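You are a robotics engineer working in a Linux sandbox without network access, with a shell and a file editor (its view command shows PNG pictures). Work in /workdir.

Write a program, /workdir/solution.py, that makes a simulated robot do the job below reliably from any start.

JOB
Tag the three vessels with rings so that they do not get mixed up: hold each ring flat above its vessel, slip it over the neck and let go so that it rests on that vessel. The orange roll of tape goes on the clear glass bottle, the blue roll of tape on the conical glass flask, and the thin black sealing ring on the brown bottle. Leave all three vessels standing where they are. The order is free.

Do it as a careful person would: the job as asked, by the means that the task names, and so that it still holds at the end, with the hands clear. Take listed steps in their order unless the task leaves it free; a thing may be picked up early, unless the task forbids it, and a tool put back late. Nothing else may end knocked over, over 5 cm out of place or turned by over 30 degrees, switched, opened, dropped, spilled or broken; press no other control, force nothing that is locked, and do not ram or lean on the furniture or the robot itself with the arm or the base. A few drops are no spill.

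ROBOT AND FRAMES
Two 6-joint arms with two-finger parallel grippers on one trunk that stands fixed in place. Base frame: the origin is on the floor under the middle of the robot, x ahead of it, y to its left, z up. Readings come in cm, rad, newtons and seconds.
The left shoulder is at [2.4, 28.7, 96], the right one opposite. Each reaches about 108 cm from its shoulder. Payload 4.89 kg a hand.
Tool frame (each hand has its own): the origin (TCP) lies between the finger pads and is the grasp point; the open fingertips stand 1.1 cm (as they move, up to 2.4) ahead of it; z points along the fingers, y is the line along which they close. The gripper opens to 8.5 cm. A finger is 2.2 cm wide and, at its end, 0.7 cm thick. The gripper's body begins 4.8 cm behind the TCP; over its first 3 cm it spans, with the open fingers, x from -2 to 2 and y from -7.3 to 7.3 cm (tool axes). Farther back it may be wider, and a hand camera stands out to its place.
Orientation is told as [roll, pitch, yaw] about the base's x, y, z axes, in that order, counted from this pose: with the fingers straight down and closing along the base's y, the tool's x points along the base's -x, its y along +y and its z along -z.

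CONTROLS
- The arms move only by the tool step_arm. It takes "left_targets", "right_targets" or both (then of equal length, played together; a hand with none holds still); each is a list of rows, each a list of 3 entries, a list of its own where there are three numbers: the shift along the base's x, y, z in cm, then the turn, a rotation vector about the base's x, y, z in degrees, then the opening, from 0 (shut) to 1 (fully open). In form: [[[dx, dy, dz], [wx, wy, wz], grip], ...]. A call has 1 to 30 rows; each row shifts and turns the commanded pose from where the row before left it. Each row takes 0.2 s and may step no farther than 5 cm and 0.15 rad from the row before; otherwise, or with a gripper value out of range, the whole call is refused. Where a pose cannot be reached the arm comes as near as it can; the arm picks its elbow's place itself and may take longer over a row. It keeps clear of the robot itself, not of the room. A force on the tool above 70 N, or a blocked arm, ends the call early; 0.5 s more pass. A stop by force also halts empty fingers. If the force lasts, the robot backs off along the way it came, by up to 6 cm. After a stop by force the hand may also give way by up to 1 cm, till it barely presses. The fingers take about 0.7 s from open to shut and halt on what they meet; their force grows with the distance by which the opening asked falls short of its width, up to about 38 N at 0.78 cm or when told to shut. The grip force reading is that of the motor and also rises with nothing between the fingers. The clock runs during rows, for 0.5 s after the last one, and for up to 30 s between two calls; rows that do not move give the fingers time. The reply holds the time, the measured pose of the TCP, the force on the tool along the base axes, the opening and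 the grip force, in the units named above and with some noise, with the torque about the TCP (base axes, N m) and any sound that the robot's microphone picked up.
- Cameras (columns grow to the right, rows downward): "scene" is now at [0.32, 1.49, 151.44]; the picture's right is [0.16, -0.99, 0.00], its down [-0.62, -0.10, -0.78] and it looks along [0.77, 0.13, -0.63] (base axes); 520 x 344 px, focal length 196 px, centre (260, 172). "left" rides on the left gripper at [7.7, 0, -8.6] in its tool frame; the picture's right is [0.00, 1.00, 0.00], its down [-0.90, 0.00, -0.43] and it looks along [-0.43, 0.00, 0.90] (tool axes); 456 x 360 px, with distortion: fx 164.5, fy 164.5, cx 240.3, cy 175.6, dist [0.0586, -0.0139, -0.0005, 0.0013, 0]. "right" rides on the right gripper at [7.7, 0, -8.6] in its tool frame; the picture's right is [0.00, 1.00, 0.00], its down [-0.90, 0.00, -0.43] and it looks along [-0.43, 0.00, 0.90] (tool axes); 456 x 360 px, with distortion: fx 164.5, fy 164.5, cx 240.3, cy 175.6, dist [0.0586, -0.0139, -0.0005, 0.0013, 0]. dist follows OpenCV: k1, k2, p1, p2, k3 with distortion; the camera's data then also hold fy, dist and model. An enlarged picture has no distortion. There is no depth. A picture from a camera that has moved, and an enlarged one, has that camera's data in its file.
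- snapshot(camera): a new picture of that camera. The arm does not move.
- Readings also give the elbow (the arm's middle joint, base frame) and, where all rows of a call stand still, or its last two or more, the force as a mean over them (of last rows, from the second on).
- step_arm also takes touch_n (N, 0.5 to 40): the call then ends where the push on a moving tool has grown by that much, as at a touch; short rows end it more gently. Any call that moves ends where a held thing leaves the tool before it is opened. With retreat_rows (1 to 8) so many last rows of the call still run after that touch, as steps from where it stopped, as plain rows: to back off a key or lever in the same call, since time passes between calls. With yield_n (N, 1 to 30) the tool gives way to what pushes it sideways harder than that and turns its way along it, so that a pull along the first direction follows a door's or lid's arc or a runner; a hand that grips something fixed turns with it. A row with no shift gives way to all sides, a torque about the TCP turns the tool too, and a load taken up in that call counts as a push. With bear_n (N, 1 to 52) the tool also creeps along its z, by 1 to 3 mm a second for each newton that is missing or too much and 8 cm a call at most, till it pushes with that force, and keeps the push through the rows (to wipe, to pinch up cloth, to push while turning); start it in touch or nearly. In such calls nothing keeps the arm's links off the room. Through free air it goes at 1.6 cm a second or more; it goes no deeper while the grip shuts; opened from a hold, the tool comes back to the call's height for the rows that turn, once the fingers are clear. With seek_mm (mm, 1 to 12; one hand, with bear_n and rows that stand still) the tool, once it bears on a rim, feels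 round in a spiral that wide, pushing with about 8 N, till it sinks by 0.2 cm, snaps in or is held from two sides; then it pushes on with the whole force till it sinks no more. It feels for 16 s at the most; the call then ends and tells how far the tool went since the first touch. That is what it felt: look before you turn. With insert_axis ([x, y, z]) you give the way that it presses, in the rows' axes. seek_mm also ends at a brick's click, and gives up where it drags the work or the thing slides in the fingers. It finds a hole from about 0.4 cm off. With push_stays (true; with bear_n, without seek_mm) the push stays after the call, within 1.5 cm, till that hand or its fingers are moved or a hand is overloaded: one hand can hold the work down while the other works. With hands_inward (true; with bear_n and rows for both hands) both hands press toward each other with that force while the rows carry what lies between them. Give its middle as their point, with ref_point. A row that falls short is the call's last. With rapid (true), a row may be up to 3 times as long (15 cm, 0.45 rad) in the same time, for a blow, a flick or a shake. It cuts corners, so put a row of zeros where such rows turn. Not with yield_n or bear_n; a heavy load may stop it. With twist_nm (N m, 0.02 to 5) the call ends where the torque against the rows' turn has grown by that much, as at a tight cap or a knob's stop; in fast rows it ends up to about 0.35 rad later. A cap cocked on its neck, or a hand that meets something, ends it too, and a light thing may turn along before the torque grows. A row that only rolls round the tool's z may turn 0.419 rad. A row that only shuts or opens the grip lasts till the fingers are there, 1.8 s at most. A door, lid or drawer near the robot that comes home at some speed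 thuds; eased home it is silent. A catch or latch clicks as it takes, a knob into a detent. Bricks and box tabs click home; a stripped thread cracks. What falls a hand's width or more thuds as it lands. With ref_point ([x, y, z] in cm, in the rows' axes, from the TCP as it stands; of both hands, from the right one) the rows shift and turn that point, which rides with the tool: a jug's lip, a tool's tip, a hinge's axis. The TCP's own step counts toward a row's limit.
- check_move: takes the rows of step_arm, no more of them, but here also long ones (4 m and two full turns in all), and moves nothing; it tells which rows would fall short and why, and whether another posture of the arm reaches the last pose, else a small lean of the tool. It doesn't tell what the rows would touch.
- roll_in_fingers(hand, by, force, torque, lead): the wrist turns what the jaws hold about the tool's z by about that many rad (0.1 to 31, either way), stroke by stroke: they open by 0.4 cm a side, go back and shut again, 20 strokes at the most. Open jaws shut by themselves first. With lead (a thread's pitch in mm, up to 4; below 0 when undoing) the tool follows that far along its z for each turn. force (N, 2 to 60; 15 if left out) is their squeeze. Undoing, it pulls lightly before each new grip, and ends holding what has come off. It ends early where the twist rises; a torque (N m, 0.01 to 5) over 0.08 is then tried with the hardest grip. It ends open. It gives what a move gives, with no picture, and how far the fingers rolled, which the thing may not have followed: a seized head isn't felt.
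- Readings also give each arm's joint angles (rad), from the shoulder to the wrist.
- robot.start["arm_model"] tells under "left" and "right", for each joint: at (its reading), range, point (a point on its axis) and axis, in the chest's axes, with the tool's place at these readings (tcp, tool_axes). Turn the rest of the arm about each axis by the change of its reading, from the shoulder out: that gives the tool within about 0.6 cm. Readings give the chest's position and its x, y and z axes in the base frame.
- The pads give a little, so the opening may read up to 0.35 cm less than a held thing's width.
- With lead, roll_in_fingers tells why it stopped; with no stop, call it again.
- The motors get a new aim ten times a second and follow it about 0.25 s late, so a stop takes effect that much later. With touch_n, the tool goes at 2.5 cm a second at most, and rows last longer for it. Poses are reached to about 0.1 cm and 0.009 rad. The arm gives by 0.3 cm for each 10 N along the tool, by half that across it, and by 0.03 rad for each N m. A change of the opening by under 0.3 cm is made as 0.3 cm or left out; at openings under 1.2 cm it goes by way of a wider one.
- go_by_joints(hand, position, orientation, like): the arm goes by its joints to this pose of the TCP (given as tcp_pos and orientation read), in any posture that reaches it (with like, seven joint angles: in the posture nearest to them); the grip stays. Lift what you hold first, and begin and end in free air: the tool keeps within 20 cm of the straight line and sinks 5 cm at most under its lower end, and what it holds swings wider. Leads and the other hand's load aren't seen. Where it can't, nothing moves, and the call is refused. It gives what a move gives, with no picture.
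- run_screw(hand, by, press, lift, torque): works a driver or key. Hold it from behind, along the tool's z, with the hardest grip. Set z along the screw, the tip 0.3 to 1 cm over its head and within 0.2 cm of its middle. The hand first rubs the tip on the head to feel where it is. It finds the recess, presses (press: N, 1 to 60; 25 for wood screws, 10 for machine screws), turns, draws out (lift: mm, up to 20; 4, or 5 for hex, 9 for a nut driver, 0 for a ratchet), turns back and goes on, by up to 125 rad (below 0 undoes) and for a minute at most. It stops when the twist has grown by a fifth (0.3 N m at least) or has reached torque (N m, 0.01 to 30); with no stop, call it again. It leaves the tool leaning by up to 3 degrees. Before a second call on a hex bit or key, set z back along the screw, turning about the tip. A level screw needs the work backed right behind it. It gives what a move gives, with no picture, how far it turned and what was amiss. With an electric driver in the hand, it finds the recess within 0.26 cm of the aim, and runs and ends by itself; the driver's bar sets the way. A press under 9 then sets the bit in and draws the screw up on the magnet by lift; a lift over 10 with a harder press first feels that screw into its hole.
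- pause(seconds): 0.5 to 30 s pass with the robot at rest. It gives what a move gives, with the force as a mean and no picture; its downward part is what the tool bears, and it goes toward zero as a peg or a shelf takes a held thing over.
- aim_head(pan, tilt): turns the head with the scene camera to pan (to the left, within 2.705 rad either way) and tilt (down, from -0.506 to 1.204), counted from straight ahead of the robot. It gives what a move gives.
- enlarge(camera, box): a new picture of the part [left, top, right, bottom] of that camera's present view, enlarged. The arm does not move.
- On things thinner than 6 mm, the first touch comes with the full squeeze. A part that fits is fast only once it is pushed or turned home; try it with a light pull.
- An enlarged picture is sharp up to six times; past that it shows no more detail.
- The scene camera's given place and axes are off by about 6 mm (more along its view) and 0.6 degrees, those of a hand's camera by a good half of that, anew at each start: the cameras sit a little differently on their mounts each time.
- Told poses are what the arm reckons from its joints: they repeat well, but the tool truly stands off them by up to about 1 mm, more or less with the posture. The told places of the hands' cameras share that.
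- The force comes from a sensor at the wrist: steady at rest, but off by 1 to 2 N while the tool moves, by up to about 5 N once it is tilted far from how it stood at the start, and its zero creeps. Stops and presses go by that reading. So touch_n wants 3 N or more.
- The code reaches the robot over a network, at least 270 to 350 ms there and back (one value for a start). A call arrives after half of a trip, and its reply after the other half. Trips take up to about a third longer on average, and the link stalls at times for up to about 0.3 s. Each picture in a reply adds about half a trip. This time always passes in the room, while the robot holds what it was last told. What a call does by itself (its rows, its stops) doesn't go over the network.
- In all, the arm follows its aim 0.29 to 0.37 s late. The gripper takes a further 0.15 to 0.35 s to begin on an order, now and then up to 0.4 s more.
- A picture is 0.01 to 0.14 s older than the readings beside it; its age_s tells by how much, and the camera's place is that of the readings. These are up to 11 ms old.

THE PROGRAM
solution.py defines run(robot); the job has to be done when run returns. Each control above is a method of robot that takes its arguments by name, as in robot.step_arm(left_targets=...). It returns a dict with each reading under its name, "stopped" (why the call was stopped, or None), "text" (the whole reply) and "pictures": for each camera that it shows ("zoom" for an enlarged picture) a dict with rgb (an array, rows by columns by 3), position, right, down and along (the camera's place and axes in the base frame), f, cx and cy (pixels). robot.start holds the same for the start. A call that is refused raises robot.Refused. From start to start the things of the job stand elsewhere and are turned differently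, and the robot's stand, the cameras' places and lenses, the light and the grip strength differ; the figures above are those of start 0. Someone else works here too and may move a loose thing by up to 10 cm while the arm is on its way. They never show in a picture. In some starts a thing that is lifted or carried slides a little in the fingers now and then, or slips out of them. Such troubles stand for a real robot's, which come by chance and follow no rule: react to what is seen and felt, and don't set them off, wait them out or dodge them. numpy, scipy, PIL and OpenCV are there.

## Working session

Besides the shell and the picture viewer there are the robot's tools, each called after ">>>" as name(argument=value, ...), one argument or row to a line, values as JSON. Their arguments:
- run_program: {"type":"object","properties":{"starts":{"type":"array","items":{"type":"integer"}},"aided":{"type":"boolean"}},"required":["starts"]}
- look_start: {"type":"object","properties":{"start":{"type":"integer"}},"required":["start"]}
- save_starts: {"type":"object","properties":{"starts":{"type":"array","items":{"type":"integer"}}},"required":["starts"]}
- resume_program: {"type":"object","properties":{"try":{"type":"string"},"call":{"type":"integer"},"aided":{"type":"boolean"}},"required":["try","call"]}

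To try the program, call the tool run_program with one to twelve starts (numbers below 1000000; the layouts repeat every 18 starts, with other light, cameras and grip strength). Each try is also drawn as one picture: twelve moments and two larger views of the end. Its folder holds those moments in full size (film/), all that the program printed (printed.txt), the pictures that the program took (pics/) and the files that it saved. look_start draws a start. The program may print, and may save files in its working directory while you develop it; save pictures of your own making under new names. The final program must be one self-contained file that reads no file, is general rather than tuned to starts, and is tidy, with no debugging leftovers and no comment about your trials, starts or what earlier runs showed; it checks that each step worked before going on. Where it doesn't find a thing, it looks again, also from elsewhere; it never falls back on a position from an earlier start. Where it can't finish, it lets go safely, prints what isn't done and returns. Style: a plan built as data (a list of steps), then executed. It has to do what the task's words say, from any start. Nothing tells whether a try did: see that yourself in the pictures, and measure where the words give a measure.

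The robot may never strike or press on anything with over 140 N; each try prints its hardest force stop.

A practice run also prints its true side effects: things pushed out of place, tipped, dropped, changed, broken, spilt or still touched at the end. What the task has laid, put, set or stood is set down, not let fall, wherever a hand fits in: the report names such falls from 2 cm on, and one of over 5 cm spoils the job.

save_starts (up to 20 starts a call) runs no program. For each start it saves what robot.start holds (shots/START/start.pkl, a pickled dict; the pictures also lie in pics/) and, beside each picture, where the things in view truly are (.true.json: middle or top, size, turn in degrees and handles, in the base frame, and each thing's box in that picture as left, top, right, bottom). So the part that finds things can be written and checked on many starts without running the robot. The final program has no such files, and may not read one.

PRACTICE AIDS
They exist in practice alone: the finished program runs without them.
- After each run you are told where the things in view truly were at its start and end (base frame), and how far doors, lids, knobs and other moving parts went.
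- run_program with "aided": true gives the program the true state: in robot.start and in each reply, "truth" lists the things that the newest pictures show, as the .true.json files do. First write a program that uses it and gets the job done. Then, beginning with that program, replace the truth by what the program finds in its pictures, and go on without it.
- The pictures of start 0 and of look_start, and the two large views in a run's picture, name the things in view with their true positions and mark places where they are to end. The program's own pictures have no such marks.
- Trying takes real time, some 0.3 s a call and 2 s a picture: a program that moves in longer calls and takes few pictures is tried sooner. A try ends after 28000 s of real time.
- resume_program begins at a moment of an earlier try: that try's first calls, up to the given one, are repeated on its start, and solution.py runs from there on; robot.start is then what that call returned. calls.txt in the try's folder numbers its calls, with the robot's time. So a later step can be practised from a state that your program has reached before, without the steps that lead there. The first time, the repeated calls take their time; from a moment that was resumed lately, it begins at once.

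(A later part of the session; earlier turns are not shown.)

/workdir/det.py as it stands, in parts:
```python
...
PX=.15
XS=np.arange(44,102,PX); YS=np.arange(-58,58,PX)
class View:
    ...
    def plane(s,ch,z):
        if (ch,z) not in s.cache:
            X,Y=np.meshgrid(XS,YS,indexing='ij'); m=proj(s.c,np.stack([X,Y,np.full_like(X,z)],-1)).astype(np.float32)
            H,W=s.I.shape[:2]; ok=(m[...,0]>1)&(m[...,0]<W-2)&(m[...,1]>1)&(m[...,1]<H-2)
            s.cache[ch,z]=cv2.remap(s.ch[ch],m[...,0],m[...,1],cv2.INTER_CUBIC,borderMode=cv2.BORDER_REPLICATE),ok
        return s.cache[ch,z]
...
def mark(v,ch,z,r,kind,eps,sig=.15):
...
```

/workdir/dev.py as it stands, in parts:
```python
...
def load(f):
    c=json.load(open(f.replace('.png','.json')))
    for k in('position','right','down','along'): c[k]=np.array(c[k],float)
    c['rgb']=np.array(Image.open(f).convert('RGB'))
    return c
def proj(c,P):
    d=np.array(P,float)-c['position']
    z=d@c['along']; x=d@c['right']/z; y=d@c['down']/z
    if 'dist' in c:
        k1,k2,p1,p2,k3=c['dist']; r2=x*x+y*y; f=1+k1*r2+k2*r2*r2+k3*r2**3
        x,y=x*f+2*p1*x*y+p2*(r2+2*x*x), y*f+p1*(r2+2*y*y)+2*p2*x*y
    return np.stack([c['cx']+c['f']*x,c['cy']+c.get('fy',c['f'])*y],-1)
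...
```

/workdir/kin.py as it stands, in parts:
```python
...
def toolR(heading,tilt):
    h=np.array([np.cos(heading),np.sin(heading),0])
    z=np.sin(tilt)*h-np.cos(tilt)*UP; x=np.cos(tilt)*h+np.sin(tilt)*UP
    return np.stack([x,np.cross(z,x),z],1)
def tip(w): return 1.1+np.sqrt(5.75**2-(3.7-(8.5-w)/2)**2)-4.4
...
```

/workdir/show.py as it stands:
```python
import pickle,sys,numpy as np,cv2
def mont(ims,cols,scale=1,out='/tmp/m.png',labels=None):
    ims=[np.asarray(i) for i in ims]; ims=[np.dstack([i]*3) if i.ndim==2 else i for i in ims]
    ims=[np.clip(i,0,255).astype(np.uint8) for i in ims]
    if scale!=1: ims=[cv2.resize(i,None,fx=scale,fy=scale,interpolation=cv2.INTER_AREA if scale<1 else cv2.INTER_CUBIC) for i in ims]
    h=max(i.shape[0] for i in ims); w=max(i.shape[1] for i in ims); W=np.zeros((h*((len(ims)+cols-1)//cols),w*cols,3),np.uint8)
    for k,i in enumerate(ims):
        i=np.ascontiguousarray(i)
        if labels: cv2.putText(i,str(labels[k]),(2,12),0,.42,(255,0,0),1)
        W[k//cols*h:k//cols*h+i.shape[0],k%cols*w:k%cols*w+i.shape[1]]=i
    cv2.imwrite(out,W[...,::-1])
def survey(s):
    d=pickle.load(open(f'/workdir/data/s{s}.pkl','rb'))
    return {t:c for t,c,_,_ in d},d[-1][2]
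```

```bash
cd /workdir; cat > t_det2.py <<'EOF'
from show import *
from det import *
import sys,time
disc=lambda r:cv2.getStructuringElement(cv2.MORPH_ELLIPSE,(2*int(r/PX)+1,)*2)
M={'conical flask':[('grey',14.4,1.75,0,.01),('grey',.2,4.05,1,.01,.25)],
'di water bottle':[('grey',16.8,1.7,0,.02),('grey',.2,3.6,1,.01,.3)],
'anisole bottle':[('grey',14.5,1.3,1,.05,.2),('grey',9,3.4,1,.1,.3),('grey',.3,3.4,1,.05,.3)],
'polyimide tape':[('warm',1.9,3.4,-1,.03,.25),('warm',1.9,2,1,.03,.25)],
'blue cleanroom tape':[('warm',1.9,3.4,1,.03,.25),('warm',1.9,2,-1,.03,.25)],
'vacuum centring ring':[('grey',.4,2.95,1,.1,.2),('grey',.6,2.35,-1,.1,.2)]}
out={n:[] for n in M}
for s in range(18,36):
    P,T=survey(s); V={cam:[View(P[cam+t]) for t in('_t0','_t1')] for cam in('scene','left','right')}
    for n,marks in M.items():
        C=T[n]['centre']; X,Y=np.meshgrid(XS,YS,indexing='ij'); D=np.hypot(X-C[0],Y-C[1]); tot=0
        for cam in V:
            S=np.mean([cv2.dilate(np.max([mark(v,*m) for v in V[cam]],0),disc(.3)) for m in marks],0)
            tot=tot+cv2.GaussianBlur(cv2.dilate(S,disc(1.8 if cam=='scene' else 1.)),(0,0),2)/3
        i=np.unravel_index(tot.argmax(),tot.shape); out[n].append((tot[D<2.2].max(),tot[D>5].max(),D[i]))
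for n in M:
    r=np.array(out[n]); print(n,'true',r[:,0].min().round(2),r[:,0].mean().round(2),'false',r[:,1].max().round(2),r[:,1].mean().round(2),'margin',np.sort(r[:,0]-r[:,1])[:5].round(2),'err',r[:,2].max().round(1))
EOF
time python3 t_det2.py
```

```text
conical flask true 0.61 0.77 false 0.59 0.54 margin [0.1  0.17 0.18 0.2  0.21] err 1.1
di water bottle true 0.47 0.55 false 0.58 0.54 margin [-0.1  -0.09 -0.02 -0.02 -0.01] err 50.5
anisole bottle true 0.57 0.63 false 0.42 0.37 margin [0.15 0.2  0.22 0.24 0.25] err 1.0
polyimide tape true 0.71 0.8 false 0.26 0.25 margin [0.45 0.5  0.5  0.54 0.54] err 1.1
blue cleanroom tape true 0.59 0.67 false 0.32 0.28 margin [0.31 0.32 0.33 0.33 0.35] err 1.1
vacuum centring ring true 0.62 0.77 false 0.46 0.44 margin [0.18 0.19 0.25 0.26 0.29] err 1.2
real	0m49.106s
user	0m47.282s
sys	0m1.764s
```

```bash
cd /workdir; cat > prof2.py <<'EOF'
from show import *
from dev import proj
def bill(c,C):
    d=np.array(C[:2])-c['position'][:2]; d/=np.linalg.norm(d); side=np.array([d[1],-d[0],0])
    U,Z=np.meshgrid(np.arange(-6,6,.08),np.arange(21,-5,-.08))
    m=proj(c,np.array([C[0],C[1],90])+U[...,None]*side+Z[...,None]*np.array([0,0,1])).astype(np.float32)
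    return cv2.remap(c['rgb'],m[...,0],m[...,1],cv2.INTER_CUBIC)
ims=[]
for cam in('scene','left','right'):
  for s in(18,19,20,21,22,24,25,27,29,30,32,33):
    P,T=survey(s); ims.append(bill(P[cam+'_di'],T['di water bottle']['centre']))
mont(ims,12)
EOF
python3 prof2.py
```

```text
(no output)
```

View /tmp/m.png

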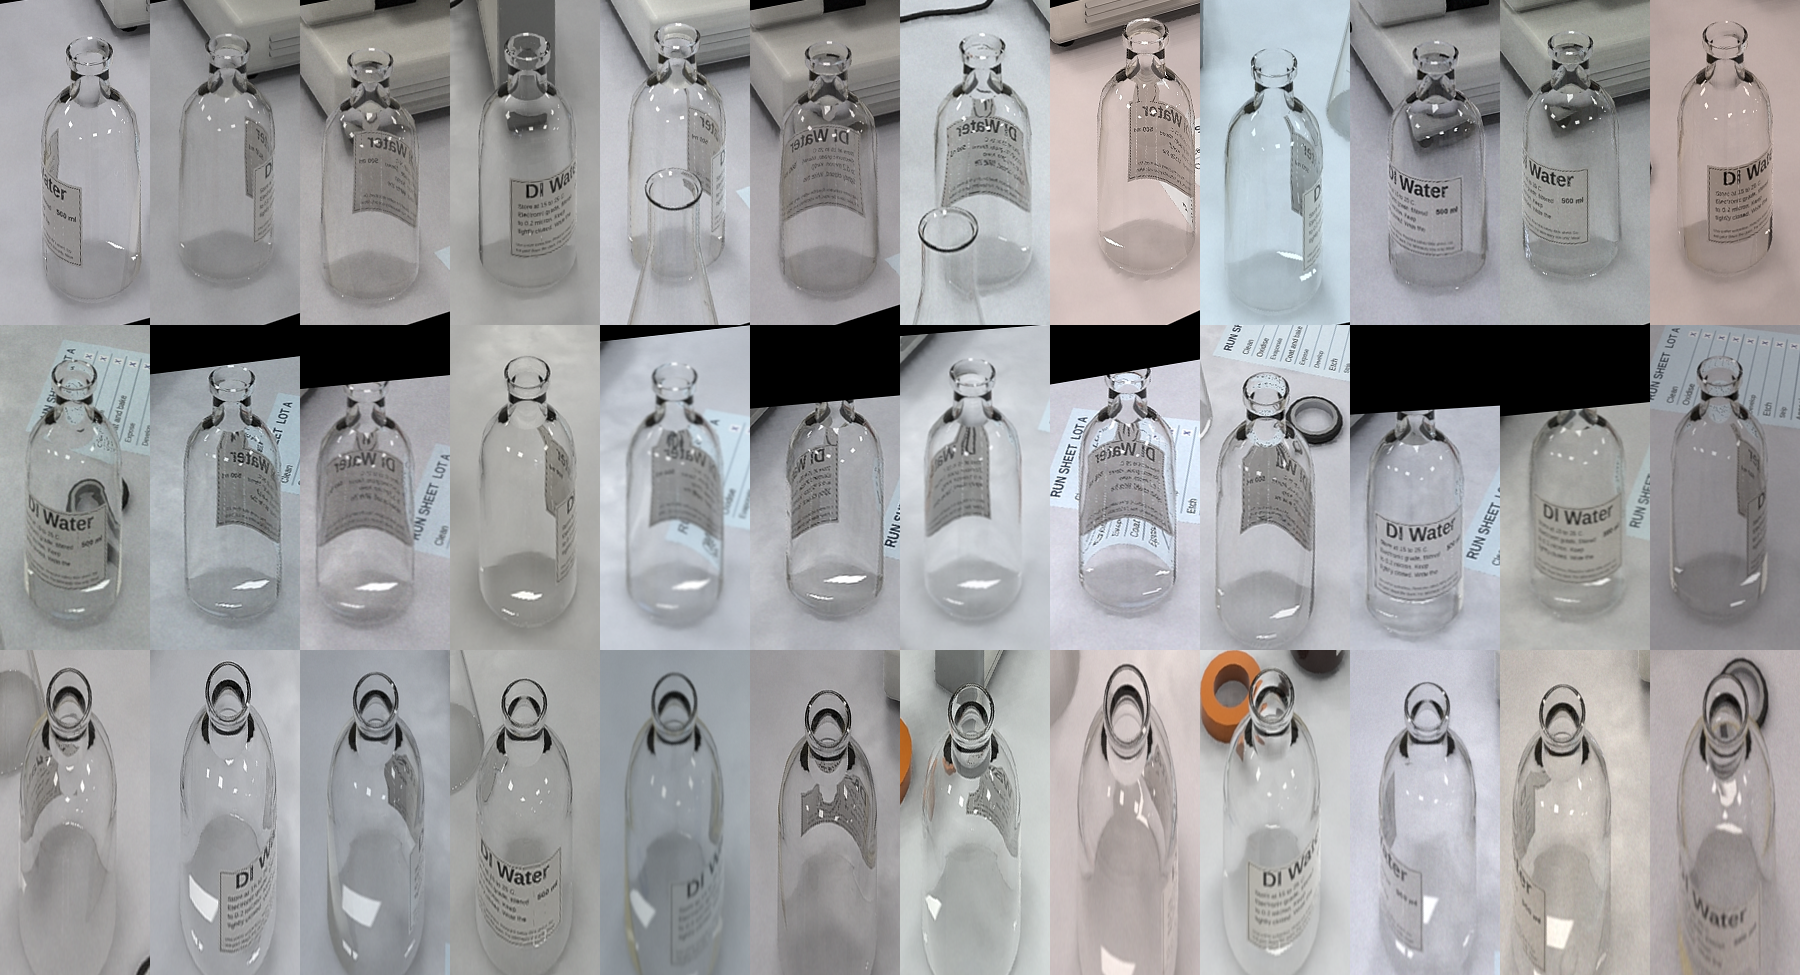

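```bash
cd /workdir; cat >> det.py <<'EOF'
def flanks(v,z,r,gap,eps,sig=.15,both=np.minimum):
    F,ok=v.plane('grey',90+z); F=cv2.GaussianBlur(F,(0,0),sig/PX)
    I,J=np.indices(F.shape,dtype=np.float32); a=np.arctan2(YS[None]-v.c['position'][1],XS[:,None]-v.c['position'][0]).astype(np.float32)
    si,co=np.sin(a),np.cos(a)
    at=lambda u:cv2.remap(F,J+co*np.float32(u/PX),I-si*np.float32(u/PX),cv2.INTER_LINEAR,borderMode=cv2.BORDER_REPLICATE)
    o=[np.tanh((np.minimum(at(s*(r-gap)),at(s*(r+gap)))-at(s*r))/eps) for s in(1,-1)]
    return both(*o)*ok
EOF
cat > t_det3.py <<'EOF'
from show import *
from det import *
import sys,time
disc=lambda r:cv2.getStructuringElement(cv2.MORPH_ELLIPSE,(2*int(r/PX)+1,)*2)
n='di water bottle'
avg=lambda a,b:(a+b)/2
F={'lip':lambda v:mark(v,'grey',16.8,1.7,0,.02),'base':lambda v:mark(v,'grey',.2,3.6,1,.01,.3),
'p13':lambda v:flanks(v,13,1.6,1.,.4,.25),'p14':lambda v:flanks(v,14,1.35,1.,.4,.25),'p16':lambda v:flanks(v,16.5,1.65,.6,.2,.15),
'side':lambda v:np.mean([flanks(v,z,3.8,.4,.04,.12,avg) for z in(3,6,9)],0)}
out=[]
for s in range(18,36):
    P,T=survey(s); V={cam:[View(P[cam+t]) for t in('_t0','_t1')] for cam in('scene','left','right')}
    C=T[n]['centre']; X,Y=np.meshgrid(XS,YS,indexing='ij'); D=np.hypot(X-C[0],Y-C[1])
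    out.append((D,{(k,cam):cv2.dilate(np.max([f(v) for v in V[cam]],0),disc(.3)).astype(np.float16) for k,f in F.items() for cam in V}))
for k in F: print(k,[('%.2f/%.2f'%(np.mean([m[k,c][D<2].max() for D,m in out]),np.mean([m[k,c][D>5].max() for D,m in out]))) for c in V])
for ks in(['lip','base'],['lip','p13','p14'],['lip','p13','p14','side'],['lip','base','p13','p14','side'],['lip','base','p13','p14'],['lip','base','p13','p14','p16','side'],['lip','p13','p14','p16']):
    r=[]
    for D,m in out:
        tot=sum(cv2.GaussianBlur(cv2.dilate(np.mean([m[k,c].astype(np.float32) for k in ks],0),disc(1.8 if c=='scene' else 1.)),(0,0),2)/3 for c in V)
        r.append((tot[D<2.2].max(),tot[D>5].max(),D[np.unravel_index(tot.argmax(),tot.shape)]))
    r=np.array(r); print(ks,'true',r[:,0].min().round(2),r[:,0].mean().round(2),'false',r[:,1].max().round(2),r[:,1].mean().round(2),'margin',np.sort(r[:,0]-r[:,1])[:5].round(2),'err',r[:,2].max().round(1))
EOF
time python3 t_det3.py
```

```text
lip ['0.38/0.68', '0.37/0.72', '0.61/0.65']
base ['0.75/0.98', '0.76/0.98', '0.65/0.98']
p13 ['0.70/0.97', '0.87/0.90', '0.64/0.89']
p14 ['0.69/0.94', '0.80/0.88', '0.72/0.86']
p16 ['0.84/0.99', '0.73/0.99', '0.96/0.99']
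side ['0.35/0.63', '0.40/0.66', '0.28/0.59']
['lip', 'base'] true 0.47 0.55 false 0.58 0.54 margin [-0.1  -0.09 -0.02 -0.02 -0.01] err 50.5
['lip', 'p13', 'p14'] true 0.37 0.53 false 0.34 0.29 margin [0.07 0.07 0.11 0.14 0.16] err 1.0
['lip', 'p13', 'p14', 'side'] true 0.32 0.43 false 0.33 0.25 margin [0.07 0.08 0.1  0.11 0.15] err 1.5
['lip', 'base', 'p13', 'p14', 'side'] true 0.36 0.44 false 0.33 0.27 margin [0.09 0.12 0.12 0.13 0.13] err 1.4
['lip', 'base', 'p13', 'p14'] true 0.41 0.52 false 0.4 0.34 margin [0.04 0.09 0.09 0.12 0.14] err 1.2
['lip', 'base', 'p13', 'p14', 'p16', 'side'] true 0.4 0.49 false 0.33 0.25 margin [0.15 0.17 0.17 0.18 0.2 ] err 1.3
['lip', 'p13', 'p14', 'p16'] true 0.42 0.59 false 0.36 0.3 margin [0.11 0.11 0.18 0.2  0.2 ] err 1.4
real	0m29.324s
user	0m27.528s
sys	0m3.674s
```

```bash
cd /workdir; ls runs/00[2-8]*/pics | head -80 | tr '\n' ' '; python3 - <<'EOF'
from show import *
ims=[];L=[]
for s in(18,19,20,21,22,23):
    P,T=survey(s)
    for h in('left','right'): ims.append(P[h+'_full']['rgb'][170:290,140:340]); L.append(s)
mont(ims,4,2.2,labels=L)
EOF
```

```text
runs/002_start1/pics: 000_left.json 000_left.png 000_right.json 000_right.png 000_scene.json 000_scene.png 002_scene.json 002_scene.png 003_zoom.json 003_zoom.png 004_zoom.json 004_zoom.png 005_zoom.json 005_zoom.png 006_zoom.json 006_zoom.png 007_zoom.json 007_zoom.png 008_zoom.json 008_zoom.png  runs/003_start1/pics: 000_left.json 000_left.png 000_right.json 000_right.png 000_scene.json 000_scene.png 003_left.json 003_left.png 004_zoom.json 004_zoom.png 006_zoom.json 006_zoom.png 011_left.json 011_left.png 012_zoom.json 012_zoom.png 018_right.json 018_right.png 019_zoom.json 019_zoom.png 021_zoom.json 021_zoom.png 026_right.json 026_right.png 027_zoom.json 027_zoom.png 032_right.json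 032_right.png 033_zoom.json 033_zoom.png 034_zoom.json 034_zoom.png 039_right.json 039_right.png 040_zoom.json 040_zoom.png 045_right.json 045_right.png 047_zoom.json 047_zoom.png 052_right.json 052_right.png 053_zoom.json 053_zoom.png 059_left.json 059_left.png 060_zoom.json 060_zoom.png  runs/004_start1/pics: 000_left.json 000_left.png 000_right.json 000_right.png 000_scene.json 000_scene.png 009_left.json 
```

View /tmp/m.png

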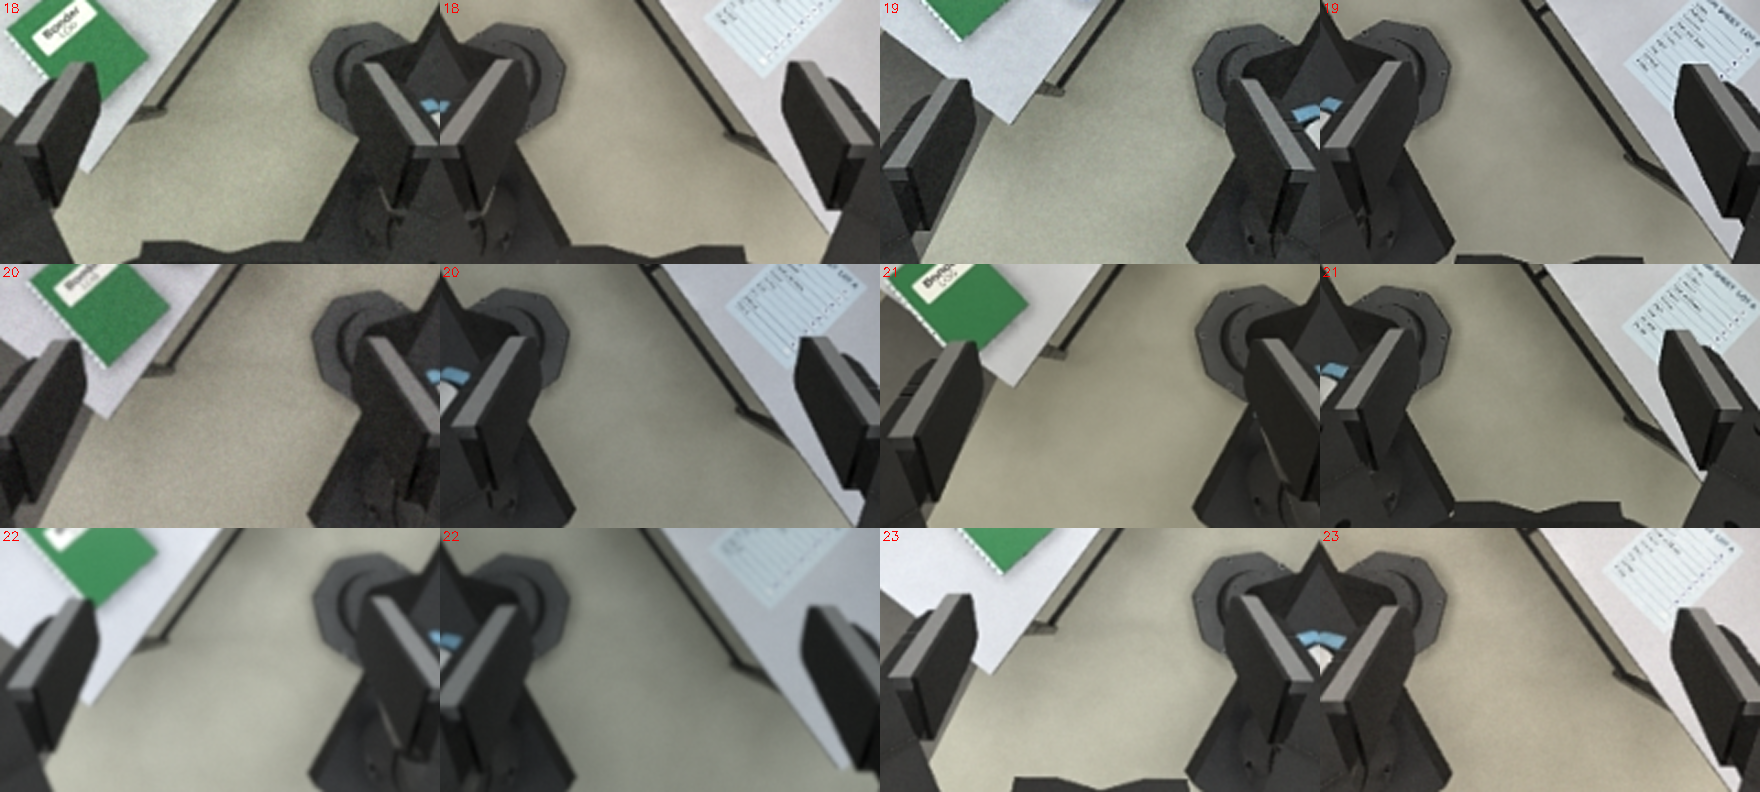

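```bash
cd /workdir; cat > p1_things.py <<'EOF'
"""Slip each of three rings over the neck of its vessel.

The hand works leaning, with its camera on top, so that the camera looks straight down through
the ring that it holds and sees the ring and the vessel's lip in the same picture.
Lengths are in cm, angles in degrees, forces in newtons, all in the base frame.
"""
from collections import namedtuple

import cv2
import numpy as np
from scipy import ndimage
from scipy.spatial.transform import Rotation

UP = np.array([0.0, 0.0, 1.0])
BENCH = 90.0                                  # height of the bench top
AREA = ((44.0, -58.0), (102.0, 58.0))         # the part of the bench that is searched
CARRY = BENCH + 19.0                          # a carried ring's underside clears every vessel
LEAN = 40.0                                   # puts the hand camera above the held ring
FULL_GAP = 8.5

# ---------------------------------------------------------------- the things

# A mark is a level circle on a thing, at height z with radius r, as it shows in a channel of a
# picture: a "rise" or "fall" going outwards, a dark "line", or dark spots on both "flanks".
Mark = namedtuple("Mark", "channel kind z r contrast blur")
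Ring = namedtuple("Ring", "name radius hole height width lift marks")
Vessel = namedtuple("Vessel", "name height seat outline marks")

ORANGE_TAPE = Ring("orange tape", 3.39, 1.99, 1.9, 6.5, 0.3, (
    Mark("warm", "rise", 1.9, 1.99, 0.03, 0.25), Mark("warm", "fall", 1.9, 3.39, 0.03, 0.25)))
BLUE_TAPE = Ring("blue tape", 3.39, 1.99, 1.9, 6.5, 0.3, (
    Mark("warm", "fall", 1.9, 1.99, 0.03, 0.25), Mark("warm", "rise", 1.9, 3.39, 0.03, 0.25)))
SEALING_RING = Ring("sealing ring", 2.9, 1.98, 0.7, 5.2, 0.08, (
    Mark("grey", "rise", 0.4, 2.92, 0.1, 0.2), Mark("grey", "fall", 0.6, 2.38, 0.1, 0.2)))

# The outline is a stack of cylinders (radius, top); the seat is where its ring comes to rest.
CLEAR_BOTTLE = Vessel("clear bottle", 16.8, 13.2, ((3.9, 12.5), (1.9, 16.8)), (
    Mark("grey", "line", 16.8, 1.7, 0.02, 0.15), Mark("grey", "rise", 0.2, 3.6, 0.01, 0.3),
    Mark("grey", "flanks", 13.0, 1.6, 0.4, 0.25), Mark("grey", "flanks", 14.0, 1.35, 0.4, 0.25),
    Mark("grey", "flanks", 16.5, 1.65, 0.2, 0.15), Mark("grey", "flanks", 7.0, 3.8, 0.08, 0.12)))
FLASK = Vessel("conical flask", 14.5, 9.3, ((4.2, 4.0), (3.2, 8.0), (1.9, 14.5)), (
    Mark("grey", "line", 14.4, 1.75, 0.01, 0.15), Mark("grey", "rise", 0.2, 4.05, 0.01, 0.25)))
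BROWN_BOTTLE = Vessel("brown bottle", 14.5, 11.7, ((3.4, 10.5), (2.5, 12.0), (1.3, 14.5)), (
    Mark("grey", "rise", 14.5, 1.3, 0.05, 0.2), Mark("grey", "rise", 9.0, 3.4, 0.1, 0.3),
    Mark("grey", "rise", 0.3, 3.4, 0.05, 0.3)))

PAIRS = ((BLUE_TAPE, FLASK), (ORANGE_TAPE, CLEAR_BOTTLE), (SEALING_RING, BROWN_BOTTLE))


class Setback(Exception):
    """A step did not work out; the ring has to be taken up afresh."""


def unit(vector):
    return vector / np.linalg.norm(vector)


def at(xy, z):
    return np.array([xy[0], xy[1], z], float)


def apart(a, b):
    return float(np.hypot(a[0] - b[0], a[1] - b[1]))


def rotation(axis, degrees):
    return Rotation.from_rotvec(np.radians(degrees) * unit(axis)).as_matrix()


EOF
cat > p2_vision.py <<'EOF'
# ---------------------------------------------------------------- seeing

CELL = 0.15                                   # grid of the search maps
SIGN = {"rise": 1.0, "fall": -1.0}


class View:
    """A picture with its camera."""

    def __init__(self, picture, shift=0.0):
        self.picture = picture
        self.eye = np.asarray(picture["position"], float) + shift
        self.axes = np.array([picture["right"], picture["down"], picture["along"]], float).T
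        rgb = np.asarray(picture["rgb"], np.float32)
        self.size = np.array(rgb.shape[1::-1])
        self.channels = {"grey": np.log(rgb.mean(2) + 15),
                         "warm": (rgb[..., 0] - rgb[..., 2]) / (rgb.sum(2) + 30)}

    def pixels(self, points):
        local = (np.asarray(points) - self.eye) @ self.axes
        depth = np.maximum(local[..., 2], 1e-3)
        x, y = local[..., 0] / depth, local[..., 1] / depth
        if self.picture.get("dist") is not None:
            k1, k2, p1, p2, k3 = self.picture["dist"]
            rr = np.minimum(x * x + y * y, 4.0)
            k = 1 + rr * (k1 + rr * (k2 + rr * k3))
            x, y = (x * k + 2 * p1 * x * y + p2 * (rr + 2 * x * x),
                    y * k + p1 * (rr + 2 * y * y) + 2 * p2 * x * y)
        f = self.picture["f"]
        return np.stack([self.picture["cx"] + f * x,
                         self.picture["cy"] + self.picture.get("fy", f) * y], -1)

    def sample(self, channel, points):
        """The channel at a two-dimensional array of points, and which of them are in view."""
        pixels = self.pixels(points).astype(np.float32)
        values = cv2.remap(self.channels[channel], pixels, None, cv2.INTER_CUBIC,
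                           borderMode=cv2.BORDER_REPLICATE)
        return values, ((pixels > 1) & (pixels < self.size - 2)).all(-1)

    def level(self, channel, xy, z):
        return self.sample(channel, np.dstack([xy, np.full(xy.shape[:2], z)]))

    def box_round(self, points):
        """The box to enlarge so that it shows these points."""
        pixels = self.pixels(points)
        low, high = np.clip([pixels.min(0), pixels.max(0)], 0, self.size)
        span = self.size * np.clip(((high - low) / self.size).max(), 1 / 6, 1)
        corner = np.clip((low + high - span) / 2, 0, self.size - span)
        return [int(v) for v in (*corner, *(corner + span))]


def grid(low, high, cell):
    axes = [np.arange(a, b + cell / 2, cell) for a, b in zip(low, high)]
    return np.stack(np.meshgrid(*axes, indexing="ij"), -1)


def corners(low, high):
    return np.stack(np.meshgrid(*zip(low, high)), -1).reshape(-1, 3)


def widen(scores, radius):
    size = 2 * int(radius / CELL) + 1
    return cv2.dilate(scores, cv2.getStructuringElement(cv2.MORPH_ELLIPSE, (size, size)))


def mark_scores(view, mark, xy, base):
    """For each cell of xy, how much of the mark shows (up to 1) if the thing stands there."""
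    image, seen = view.level(mark.channel, xy, base + mark.z)
    image = cv2.GaussianBlur(image, (0, 0), mark.blur / CELL)
    if mark.kind == "flanks":
        ray = xy - view.eye[:2]
        ray /= np.linalg.norm(ray, axis=-1, keepdims=True) + 1e-6
        cells = np.dstack(np.indices(image.shape)[::-1])

        def aside(distance):
            where = (cells + ray * (1, -1) * distance / CELL).astype(np.float32)
            return cv2.remap(image, where, None, cv2.INTER_LINEAR, borderMode=cv2.BORDER_REPLICATE)

        gap = 4 * mark.blur
        dips = [np.minimum(aside(r - gap), aside(r + gap)) - aside(r) for r in (mark.r, -mark.r)]
        return np.tanh(np.minimum(*dips) / mark.contrast) * seen

    reach = (int(mark.r / CELL) + 3) * CELL
    x, y = np.moveaxis(grid((-reach, -reach), (reach, reach), CELL), -1, 0)
    band = np.exp(-((np.hypot(x, y) - mark.r) / CELL) ** 2)
    angle = np.arctan2(y, x)
    spacing = CELL / mark.blur
    gx, gy = np.gradient(image, spacing)
    if mark.kind == "line":
        xx, cross = np.gradient(gx, spacing)
        yy = np.gradient(gy, spacing, axis=1)
        split = np.hypot(xx - yy, 2 * cross) + 1e-9
        across, along = (xx + yy + split) / 2, (xx + yy - split) / 2
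        gain = np.maximum(across, 0) / np.sqrt(across ** 2 + along ** 2 + mark.contrast ** 2) / split
        parts = ((gain * (xx - yy), np.cos(2 * angle)), (gain * 2 * cross, np.sin(2 * angle)))
    else:
        gain = SIGN[mark.kind] / np.sqrt(gx ** 2 + gy ** 2 + mark.contrast ** 2)
        parts = ((gain * gx, np.cos(angle)), (gain * gy, np.sin(angle)))
    return sum(cv2.filter2D(np.float32(field * seen), -1, np.float32(band * wave / band.sum()),
                            borderType=cv2.BORDER_CONSTANT) for field, wave in parts)


def locate(marks, cameras, area, base=BENCH):
    """Where in the area the marks show best, and how well.

    Each camera is (views, slack), where slack is how far off that camera may put a thing.
    """
    xy = grid(np.subtract(area[0], 4), np.add(area[1], 4), CELL)
    maps = [np.mean([widen(np.max([mark_scores(view, mark, xy, base) for view in views], 0), 0.3)
                     for mark in marks], 0) for views, _ in cameras]
    joint = np.mean([widen(scores, slack) for scores, (_, slack) in zip(maps, cameras)], 0)
    joint[((xy < area[0]) | (xy > area[1])).any(-1)] = -1
    peak = np.unravel_index(cv2.GaussianBlur(joint, (0, 0), 2).argmax(), joint.shape)
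    distance = np.linalg.norm(xy - xy[peak], axis=-1)
    places, weights = [], []
    for scores, (_, slack) in zip(maps, cameras):
        near = np.where(distance < slack + 0.5, cv2.GaussianBlur(scores, (0, 0), 2), -1)
        places.append(xy[np.unravel_index(near.argmax(), near.shape)])
        weights.append(max(near.max(), 0.01) ** 3 / slack ** 2)
    return np.average(places, 0, weights), float(joint[peak])


def match_circles(view, channel, circles, guess, z, reach, scales, cell=0.04):
    """Centre and scale at which concentric circles (radius, kind) fit best on the level z."""
    half = (int(max(r for r, _ in circles) * max(scales) / cell) + 5) * cell
    margin = int(reach / cell) * cell
    radius = np.linalg.norm(grid((-half, -half), (half, half), cell), axis=-1)
    xy = guess[:2] + grid((-half - margin,) * 2, (half + margin,) * 2, cell)
    image = cv2.GaussianBlur(view.level(channel, xy, z)[0], (0, 0), 0.8)
    fits = []
    for scale in scales:
        template = 0
        for r, kind in circles:
            t = (radius - r * scale) / (1.5 * cell)
            shape = t * t - 1 if kind == "line" else SIGN[kind] * t
            shape = shape * np.exp(-t * t / 2) / np.maximum(radius, cell)
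            template = template + (shape - shape.mean()) / abs(shape).sum()
        scores = cv2.matchTemplate(image, np.float32(template), cv2.TM_CCORR)
        index = np.unravel_index(scores.argmax(), scores.shape)
        fits.append((scores[index], guess[:2] - margin + cell * np.array(index), scale))
    return max(fits, key=lambda fit: fit[0])[1:]


def trace_circle(view, channel, kind, centre, z, radius, spans=(0.1, 0.06)):
    """Refine a circle along rays; also tells what share of the rays agree with it."""
    angle = np.linspace(0, 2 * np.pi, 120, endpoint=False)
    rays = np.c_[np.cos(angle), np.sin(angle)]
    offsets = np.arange(-0.25, 0.25, 0.005)
    for span in spans:
        profile = view.level(channel, centre + rays[:, None] * (radius + offsets)[:, None], z)[0]
        if kind == "line":
            strength = ndimage.gaussian_filter1d(profile, 8, order=2)
        else:
            strength = SIGN[kind] * ndimage.gaussian_filter1d(profile, 4, order=1)
        found = offsets[np.where(abs(offsets) <= span, strength, -np.inf).argmax(1)]
        terms = np.c_[rays, np.ones(len(rays))]
        weights = np.ones(len(rays))
        for _ in range(12):
            change = np.linalg.lstsq(terms * weights[:, None], found * weights, rcond=None)[0]
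            misfit = abs(found - terms @ change)
            weights = 1 / (1 + (misfit / max(0.012, 1.5 * np.median(misfit))) ** 2)
        centre, radius = centre + change[:2], radius + change[2]
    return centre, radius, float(np.mean(misfit < 0.04))


def measure_ring(view, ring, guess, reach):
    """The middle of a ring's underside and its axis, seen from close above; None if not there."""
    edge = ring.marks[0]
    z = guess[2] + edge.z
    circles = [(mark.r, mark.kind) for mark in ring.marks]
    centre, scale = match_circles(view, edge.channel, circles, guess, z, reach,
                                  np.arange(0.88, 1.15, 0.015))
    centre, radius, share = trace_circle(view, edge.channel, edge.kind, centre, z, edge.r * scale)
    if share < 0.55:
        return None
    face = view.eye + (at(centre, z) - view.eye) * edge.r / radius
    under = face - edge.z * UP
    if ring.height < 1:
        return under, UP
    centre, _ = match_circles(view, "grey", [(ring.hole, "fall")], under, under[2], 0.6, [1.0], 0.02)
    centre, radius, share = trace_circle(view, "grey", "fall", centre, under[2], ring.hole, (0.06, 0.05))
    if share < 0.45 or abs(radius - ring.hole) > 0.06:
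        return None
    under = at(centre, under[2])
    return under, unit(face - under)


def measure_top(view, vessel, guess):
    """The middle of a vessel's top, seen through the ring above it; None if it does not show."""
    z = BENCH + vessel.height
    r, kind = {FLASK: (1.58, "line"), CLEAR_BOTTLE: (1.76, "line"), BROWN_BOTTLE: (1.3, "fall")}[vessel]
    centre, scale = match_circles(view, "grey", [(r, kind)], guess, z, 0.8, np.arange(0.96, 1.05, 0.02), 0.03)
    centre, radius, share = trace_circle(view, "grey", kind, centre, z, r * scale)
    return centre if share > 0.5 else None


def camera_shift(view, tcp, axes, gap):
    """How far a hand camera sits from its told place (tool axes), by the open fingers' outline."""
    run = np.linspace(0.15, 0.85, 8)[:, None]
    points, outwards = [], []
    for side in (1, -1):
        y, z = side * gap / 2, fingertip(gap)
        outline = np.array([(1.1, y + side * 0.6, z), (1.1, y, z), (-1.1, y, z), (-1.1, y, z - 3)])
        for start, end, out in zip(outline, outline[1:], ((0, 0, 1), (0, -side, 0), (0, -side, 0))):
            points.append(start + run * (end - start))
            outwards.append(np.tile(out, (len(run), 1)))
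    points, outwards = np.vstack(points), 0.08 * np.vstack(outwards)
    shift = np.zeros(3)
    for cell in (0.1, 0.02):
        trials = shift + grid((-9 * cell,) * 3, (9 * cell,) * 3, cell).reshape(-1, 1, 3)
        outer, inner = (view.sample("grey", tcp + (points + step - trials) @ axes.T)[0]
                        for step in (outwards, -outwards))
        scores = np.tanh(outer - inner).mean(1)
        shift = trials[scores.argmax(), 0]
    return shift, float(scores.max())


EOF
cat > p3_arm.py <<'EOF'
# ---------------------------------------------------------------- an arm

# The hand as balls (x, y, z, radius) in the tool frame, with the fingers open.
HAND = np.array(
    [(0, side * y, z, r) for side in (1, -1) for y, z, r in (
        (4.9, 0, 1.3), (5, -1.7, 1.4), (5.5, -3.6, 1.9), (5.6, -6, 2.2), (5.3, -8, 2.2), (2.3, -6.5, 2.2))]
    + [(0, 0, z, 4.1) for z in (-10, -13, -16, -19, -22, -26)]
    + [(8.6, 0, -9.6, 2.1), (5.5, 0, -11.2, 1.3), (-4, 0, -9.8, 2.6)], float)

# A stance is the hand's lean from upright and its turn from the plane of the arm. The last joint
# has its stops at a turn of 0 and 360, so any two stances are joined by the turns between them.
Stance = namedtuple("Stance", "turn lean")


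def fingertip(gap):
    """How far the fingertips stand ahead of the TCP at this opening."""
    return float(np.sqrt(5.75 ** 2 - (gap / 2 - 0.55) ** 2)) - 3.3


def tool_axes(heading, lean):
    """Tool axes with the camera on the heading's side and the fingers leaning towards it."""
    ahead = np.array([np.cos(np.radians(heading)), np.sin(np.radians(heading)), 0.0])
    sine, cosine = np.sin(np.radians(lean)), np.cos(np.radians(lean))
    return np.array([cosine * ahead + sine * UP, (ahead[1], -ahead[0], 0.0), sine * ahead - cosine * UP]).T


def nip_point(ring, lean):
    """Where, in the tool frame, the middle of a ring's underside is when it is taken off the bench."""
    axes = tool_axes(0, lean)
    tips = (1.1 * np.cos(np.radians(lean)) * lean / LEAN, 0, ring.lift + 1.1 * abs(axes[2, 0]))
    return np.array([0, 0, fingertip(ring.width)]) - axes.T @ tips


class Arm:
    """One arm, steered by its nip: the point of the tool where a held ring has its underside."""

    def __init__(self, robot, side):
        self.robot, self.side, self.reply = robot, side, robot.start
        model, chest = robot.start["arm_model"][side], np.array(robot.start["chest position"])
        joints, normal = np.array(model["point"]) + chest, np.array(model["axis"][1])
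        tcp, along = np.array(model["tcp"]) + chest, np.array(model["tool_axes"])[:, 2]
        self.base = joints[0]
        self.upper, self.fore = (np.linalg.norm(np.cross(joints[j] - joints[i], normal))
                                 for i, j in ((0, 3), (3, 4)))
        self.hand = (tcp - joints[5]) @ along
        wrist = tcp - self.hand * along
        self.link = np.linalg.norm(wrist - joints[5])
        self.wrist_offset, self.elbow_offset = (np.array([wrist, joints[3]]) - self.base) @ normal

        self.aim = self.pose()
        self.opening = 1.0
        self.nip = nip_point(ORANGE_TAPE, LEAN)
        self.stance = Stance((180 - self.bearing(wrist)) % 360, 0.0)
        self.shift = None
        self.wide_view = View(robot.start["pictures"][side]), self.pose()

    def read(self, name):
        return np.array(self.reply[f"{self.side}_{name}"], float)

    def pose(self):
        turned = Rotation.from_euler("xyz", self.read("orientation")).as_matrix()
        return self.read("tcp_pos"), turned * (-1, 1, -1)

    def place(self):
        tcp, axes = self.pose()
        return tcp + axes @ self.nip

    def bearing(self, wrist):
        x, y = (wrist - self.base)[:2]
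        return np.degrees(np.arctan2(y, x) - np.arcsin(np.clip(self.wrist_offset / np.hypot(x, y), -1, 1)))

    def axes_for(self, point, stance):
        heading = self.bearing(point) + stance.turn
        for _ in range(8):
            wrist = point - (self.hand + 2) * tool_axes(heading, stance.lean)[:, 2]
            heading = (heading + 2 * (self.bearing(wrist) + stance.turn)) / 3
        return tool_axes(heading, stance.lean)

    def posture(self, tcp, axes):
        """The reach that is left over at this pose (below 0: none), and the arm as balls."""
        wrist = tcp - self.hand * axes[:, 2]
        bearing = np.radians(self.bearing(wrist))
        ahead = np.array([np.cos(bearing), np.sin(bearing), 0.0])
        normal = np.array([-ahead[1], ahead[0], 0.0])
        link = unit(np.cross(axes[:, 2], normal))
        knuckle = wrist - self.link * link
        out, high = (knuckle - self.base) @ ahead, knuckle[2] - self.base[2]
        span = np.hypot(out, high)
        rise = np.arctan2(high, out) + np.arccos(np.clip(
            (self.upper ** 2 + span ** 2 - self.fore ** 2) / (2 * self.upper * span), -1, 1))
        elbow = self.base + self.upper * (np.cos(rise) * ahead + np.sin(rise) * UP) + self.elbow_offset * normal
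        end = knuckle + (self.elbow_offset - self.wrist_offset) * normal
        balls = np.vstack([
            np.c_[tcp + HAND[:, :3] @ axes.T, HAND[:, 3]],
            np.linspace((*wrist, 4.2), (*(knuckle - 2 * link), 4.2), 5),
            np.linspace((*knuckle, 4.3), (*(end - 2 * np.sign(self.wrist_offset) * normal), 4.3), 5),
            np.linspace((*elbow, 5.5), (*end, 4.2), 12)])
        spare = self.upper + self.fore - span
        return (spare if -link @ axes[:, 0] > np.cos(2.97) else -1.0), balls

    def follow(self, poses, step=4.5, **options):
        """Take the nip through poses (point, axes). False if the arm was stopped or fell short."""
        rows = []
        for point, axes in poses:
            tcp = point - axes @ self.nip
            shift = tcp - self.aim[0]
            turn = Rotation.from_matrix(axes @ self.aim[1].T).as_rotvec(degrees=True)
            count = int(max(np.linalg.norm(shift) / step, np.linalg.norm(turn) / 8) + 0.999) or 1
            rows += [[(shift / count).tolist(), (turn / count).tolist(), self.opening]] * count
            self.aim = tcp, axes
        for first in range(0, len(rows), 30):
            self.send(rows[first:first + 30], **options)
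            if self.reply["stopped"]:
                break
        arrived = not self.reply["stopped"] and np.linalg.norm(self.pose()[0] - self.aim[0]) < 1
        if not arrived:
            self.aim = self.pose()
        return arrived

    def send(self, rows, **options):
        self.reply = self.robot.step_arm(**{f"{self.side}_targets": rows}, **options)

    def go(self, point, axes=None, **options):
        return self.follow([(point, self.aim[1] if axes is None else axes)], **options)

    def aimed(self):
        return self.aim[0] + self.aim[1] @ self.nip

    def sweep(self, stops):
        """The poses on the way through stops (point, stance)."""
        poses, here = [], np.r_[self.aimed(), self.stance]
        for point, stance in stops:
            there = np.r_[point, stance]
            count = int(max(np.linalg.norm((there - here)[:3]) / 3.5, np.hypot(*(there - here)[3:]) / 6.5)) + 1
            poses += [(way[:3], self.axes_for(way[:3], Stance(*way[3:])))
                      for way in np.linspace(here, there, count + 1)[1:]]
            here = there
        return poses

    def travel(self, point, stance):
        """Go there above the vessels. The hand turns its back only near the arm's base, upright."""
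        stops = [(point, stance)]
        if (stance.turn - 180) * (self.stance.turn - 180) < 0:
            berth = np.array([54.0, 0.85 * self.base[1], CARRY + 12])
            stops[:0] = [(berth, Stance(turn, 0.0)) for turn in (self.stance.turn, stance.turn)]
        arrived = self.follow(self.sweep(stops))
        tcp, axes = self.aim
        heading = np.degrees(np.arctan2(axes[0, 1], -axes[1, 1]))
        self.stance = Stance((heading - self.bearing(tcp - self.hand * axes[:, 2])) % 360,
                             np.degrees(np.arcsin(axes[2, 0])))
        return arrived

    def grip(self, gap):
        self.opening = float(np.clip(gap / FULL_GAP, 0, 1))
        self.send([[[0, 0, 0], [0, 0, 0], self.opening]] * 2)

    def look(self, points=None):
        """A view from the hand camera, enlarged to the given points."""
        if points is None:
            self.reply = self.robot.snapshot(camera=self.side)
            picture = self.reply["pictures"][self.side]
        else:
            view, (tcp, axes) = self.wide_view
            local = (points - self.pose()[0]) @ self.pose()[1] - (0 if self.shift is None else self.shift)
            self.reply = self.robot.enlarge(camera=self.side, box=view.box_round(tcp + local @ axes.T))
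            picture = self.reply["pictures"]["zoom"]
        return View(picture, 0.0 if self.shift is None else self.pose()[1] @ self.shift)


EOF
cat p1_things.py p2_vision.py p3_arm.py > core.py; python3 - <<'EOF'
import pickle,numpy as np
from core import *
import kin
print([(round(fingertip(w),3),round(kin.tip(w),3)) for w in(8.5,6.8,5.2)], abs(tool_axes(30,40)-kin.toolR(np.radians(30),np.radians(40))).max())
R=tool_axes(0,40); print(nip_point(ORANGE_TAPE,40), -R.T@(np.array([0,0,.3])+1.1*R[:,0]-kin.tip(6.5)*R[:,2]))
class Rb: pass
from dev import load
import glob
# finger calibration on start pictures
for s in range(8):
    st=pickle.load(open(f'shots/{s}/start.pkl','rb')); r=Rb(); r.start=st
    for h in('left','right'):
        a=Arm(r,h); sh,sc=camera_shift(a.wide_view[0],*a.pose(),8.5); print(s,h,sh.round(2),round(sc,2),np.round(a.stance),end=' | ')
    print()
EOF
```

```text
[(1.101, np.float64(1.101)), (1.694, np.float64(1.694)), (2.072, np.float64(2.072))] 1.1102230246251565e-16
[-1.29283628  0.          2.00647562] [-1.29283628  0.          2.00647562]
0 left [ 0.16 -0.08  0.64] 0.68 [195.   0.] | 0 right [-0.1   0.42  0.2 ] 0.63 [173.   0.] | 
1 left [-0.72 -0.18  0.52] 0.58 [188.   0.] | 1 right [0.06 0.06 0.14] 0.63 [164.   0.] | 
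2 left [ 0.5   0.08 -0.06] 0.59 [198.   0.] | 2 right [-0.1   0.06  0.2 ] 0.64 [162.   0.] | 
3 left [-0.28  0.36  0.92] 0.61 [183.   0.] | 3 right [-0.46  0.02 -0.06] 0.59 [153.   0.] | 
4 left [-0.4   0.12  0.44] 0.57 [195.   0.] | 4 right [ 0.06 -0.26  0.3 ] 0.58 [172.   0.] | 
5 left [ 0.16  0.12 -0.68] 0.53 [208.   0.] | 5 right [0.54 0.92 0.18] 0.38 [180.   0.] | 
6 left [ 0.34  0.2  -0.28] 0.54 [207.   0.] | 6 right [ 0.12 -0.18 -0.1 ] 0.6 [180.   0.] | 
7 left [ 0.12  0.1  -0.04] 0.51 [208.   0.] | 7 right [0.4  0.14 0.22] 0.78 [160.   0.] | 
```

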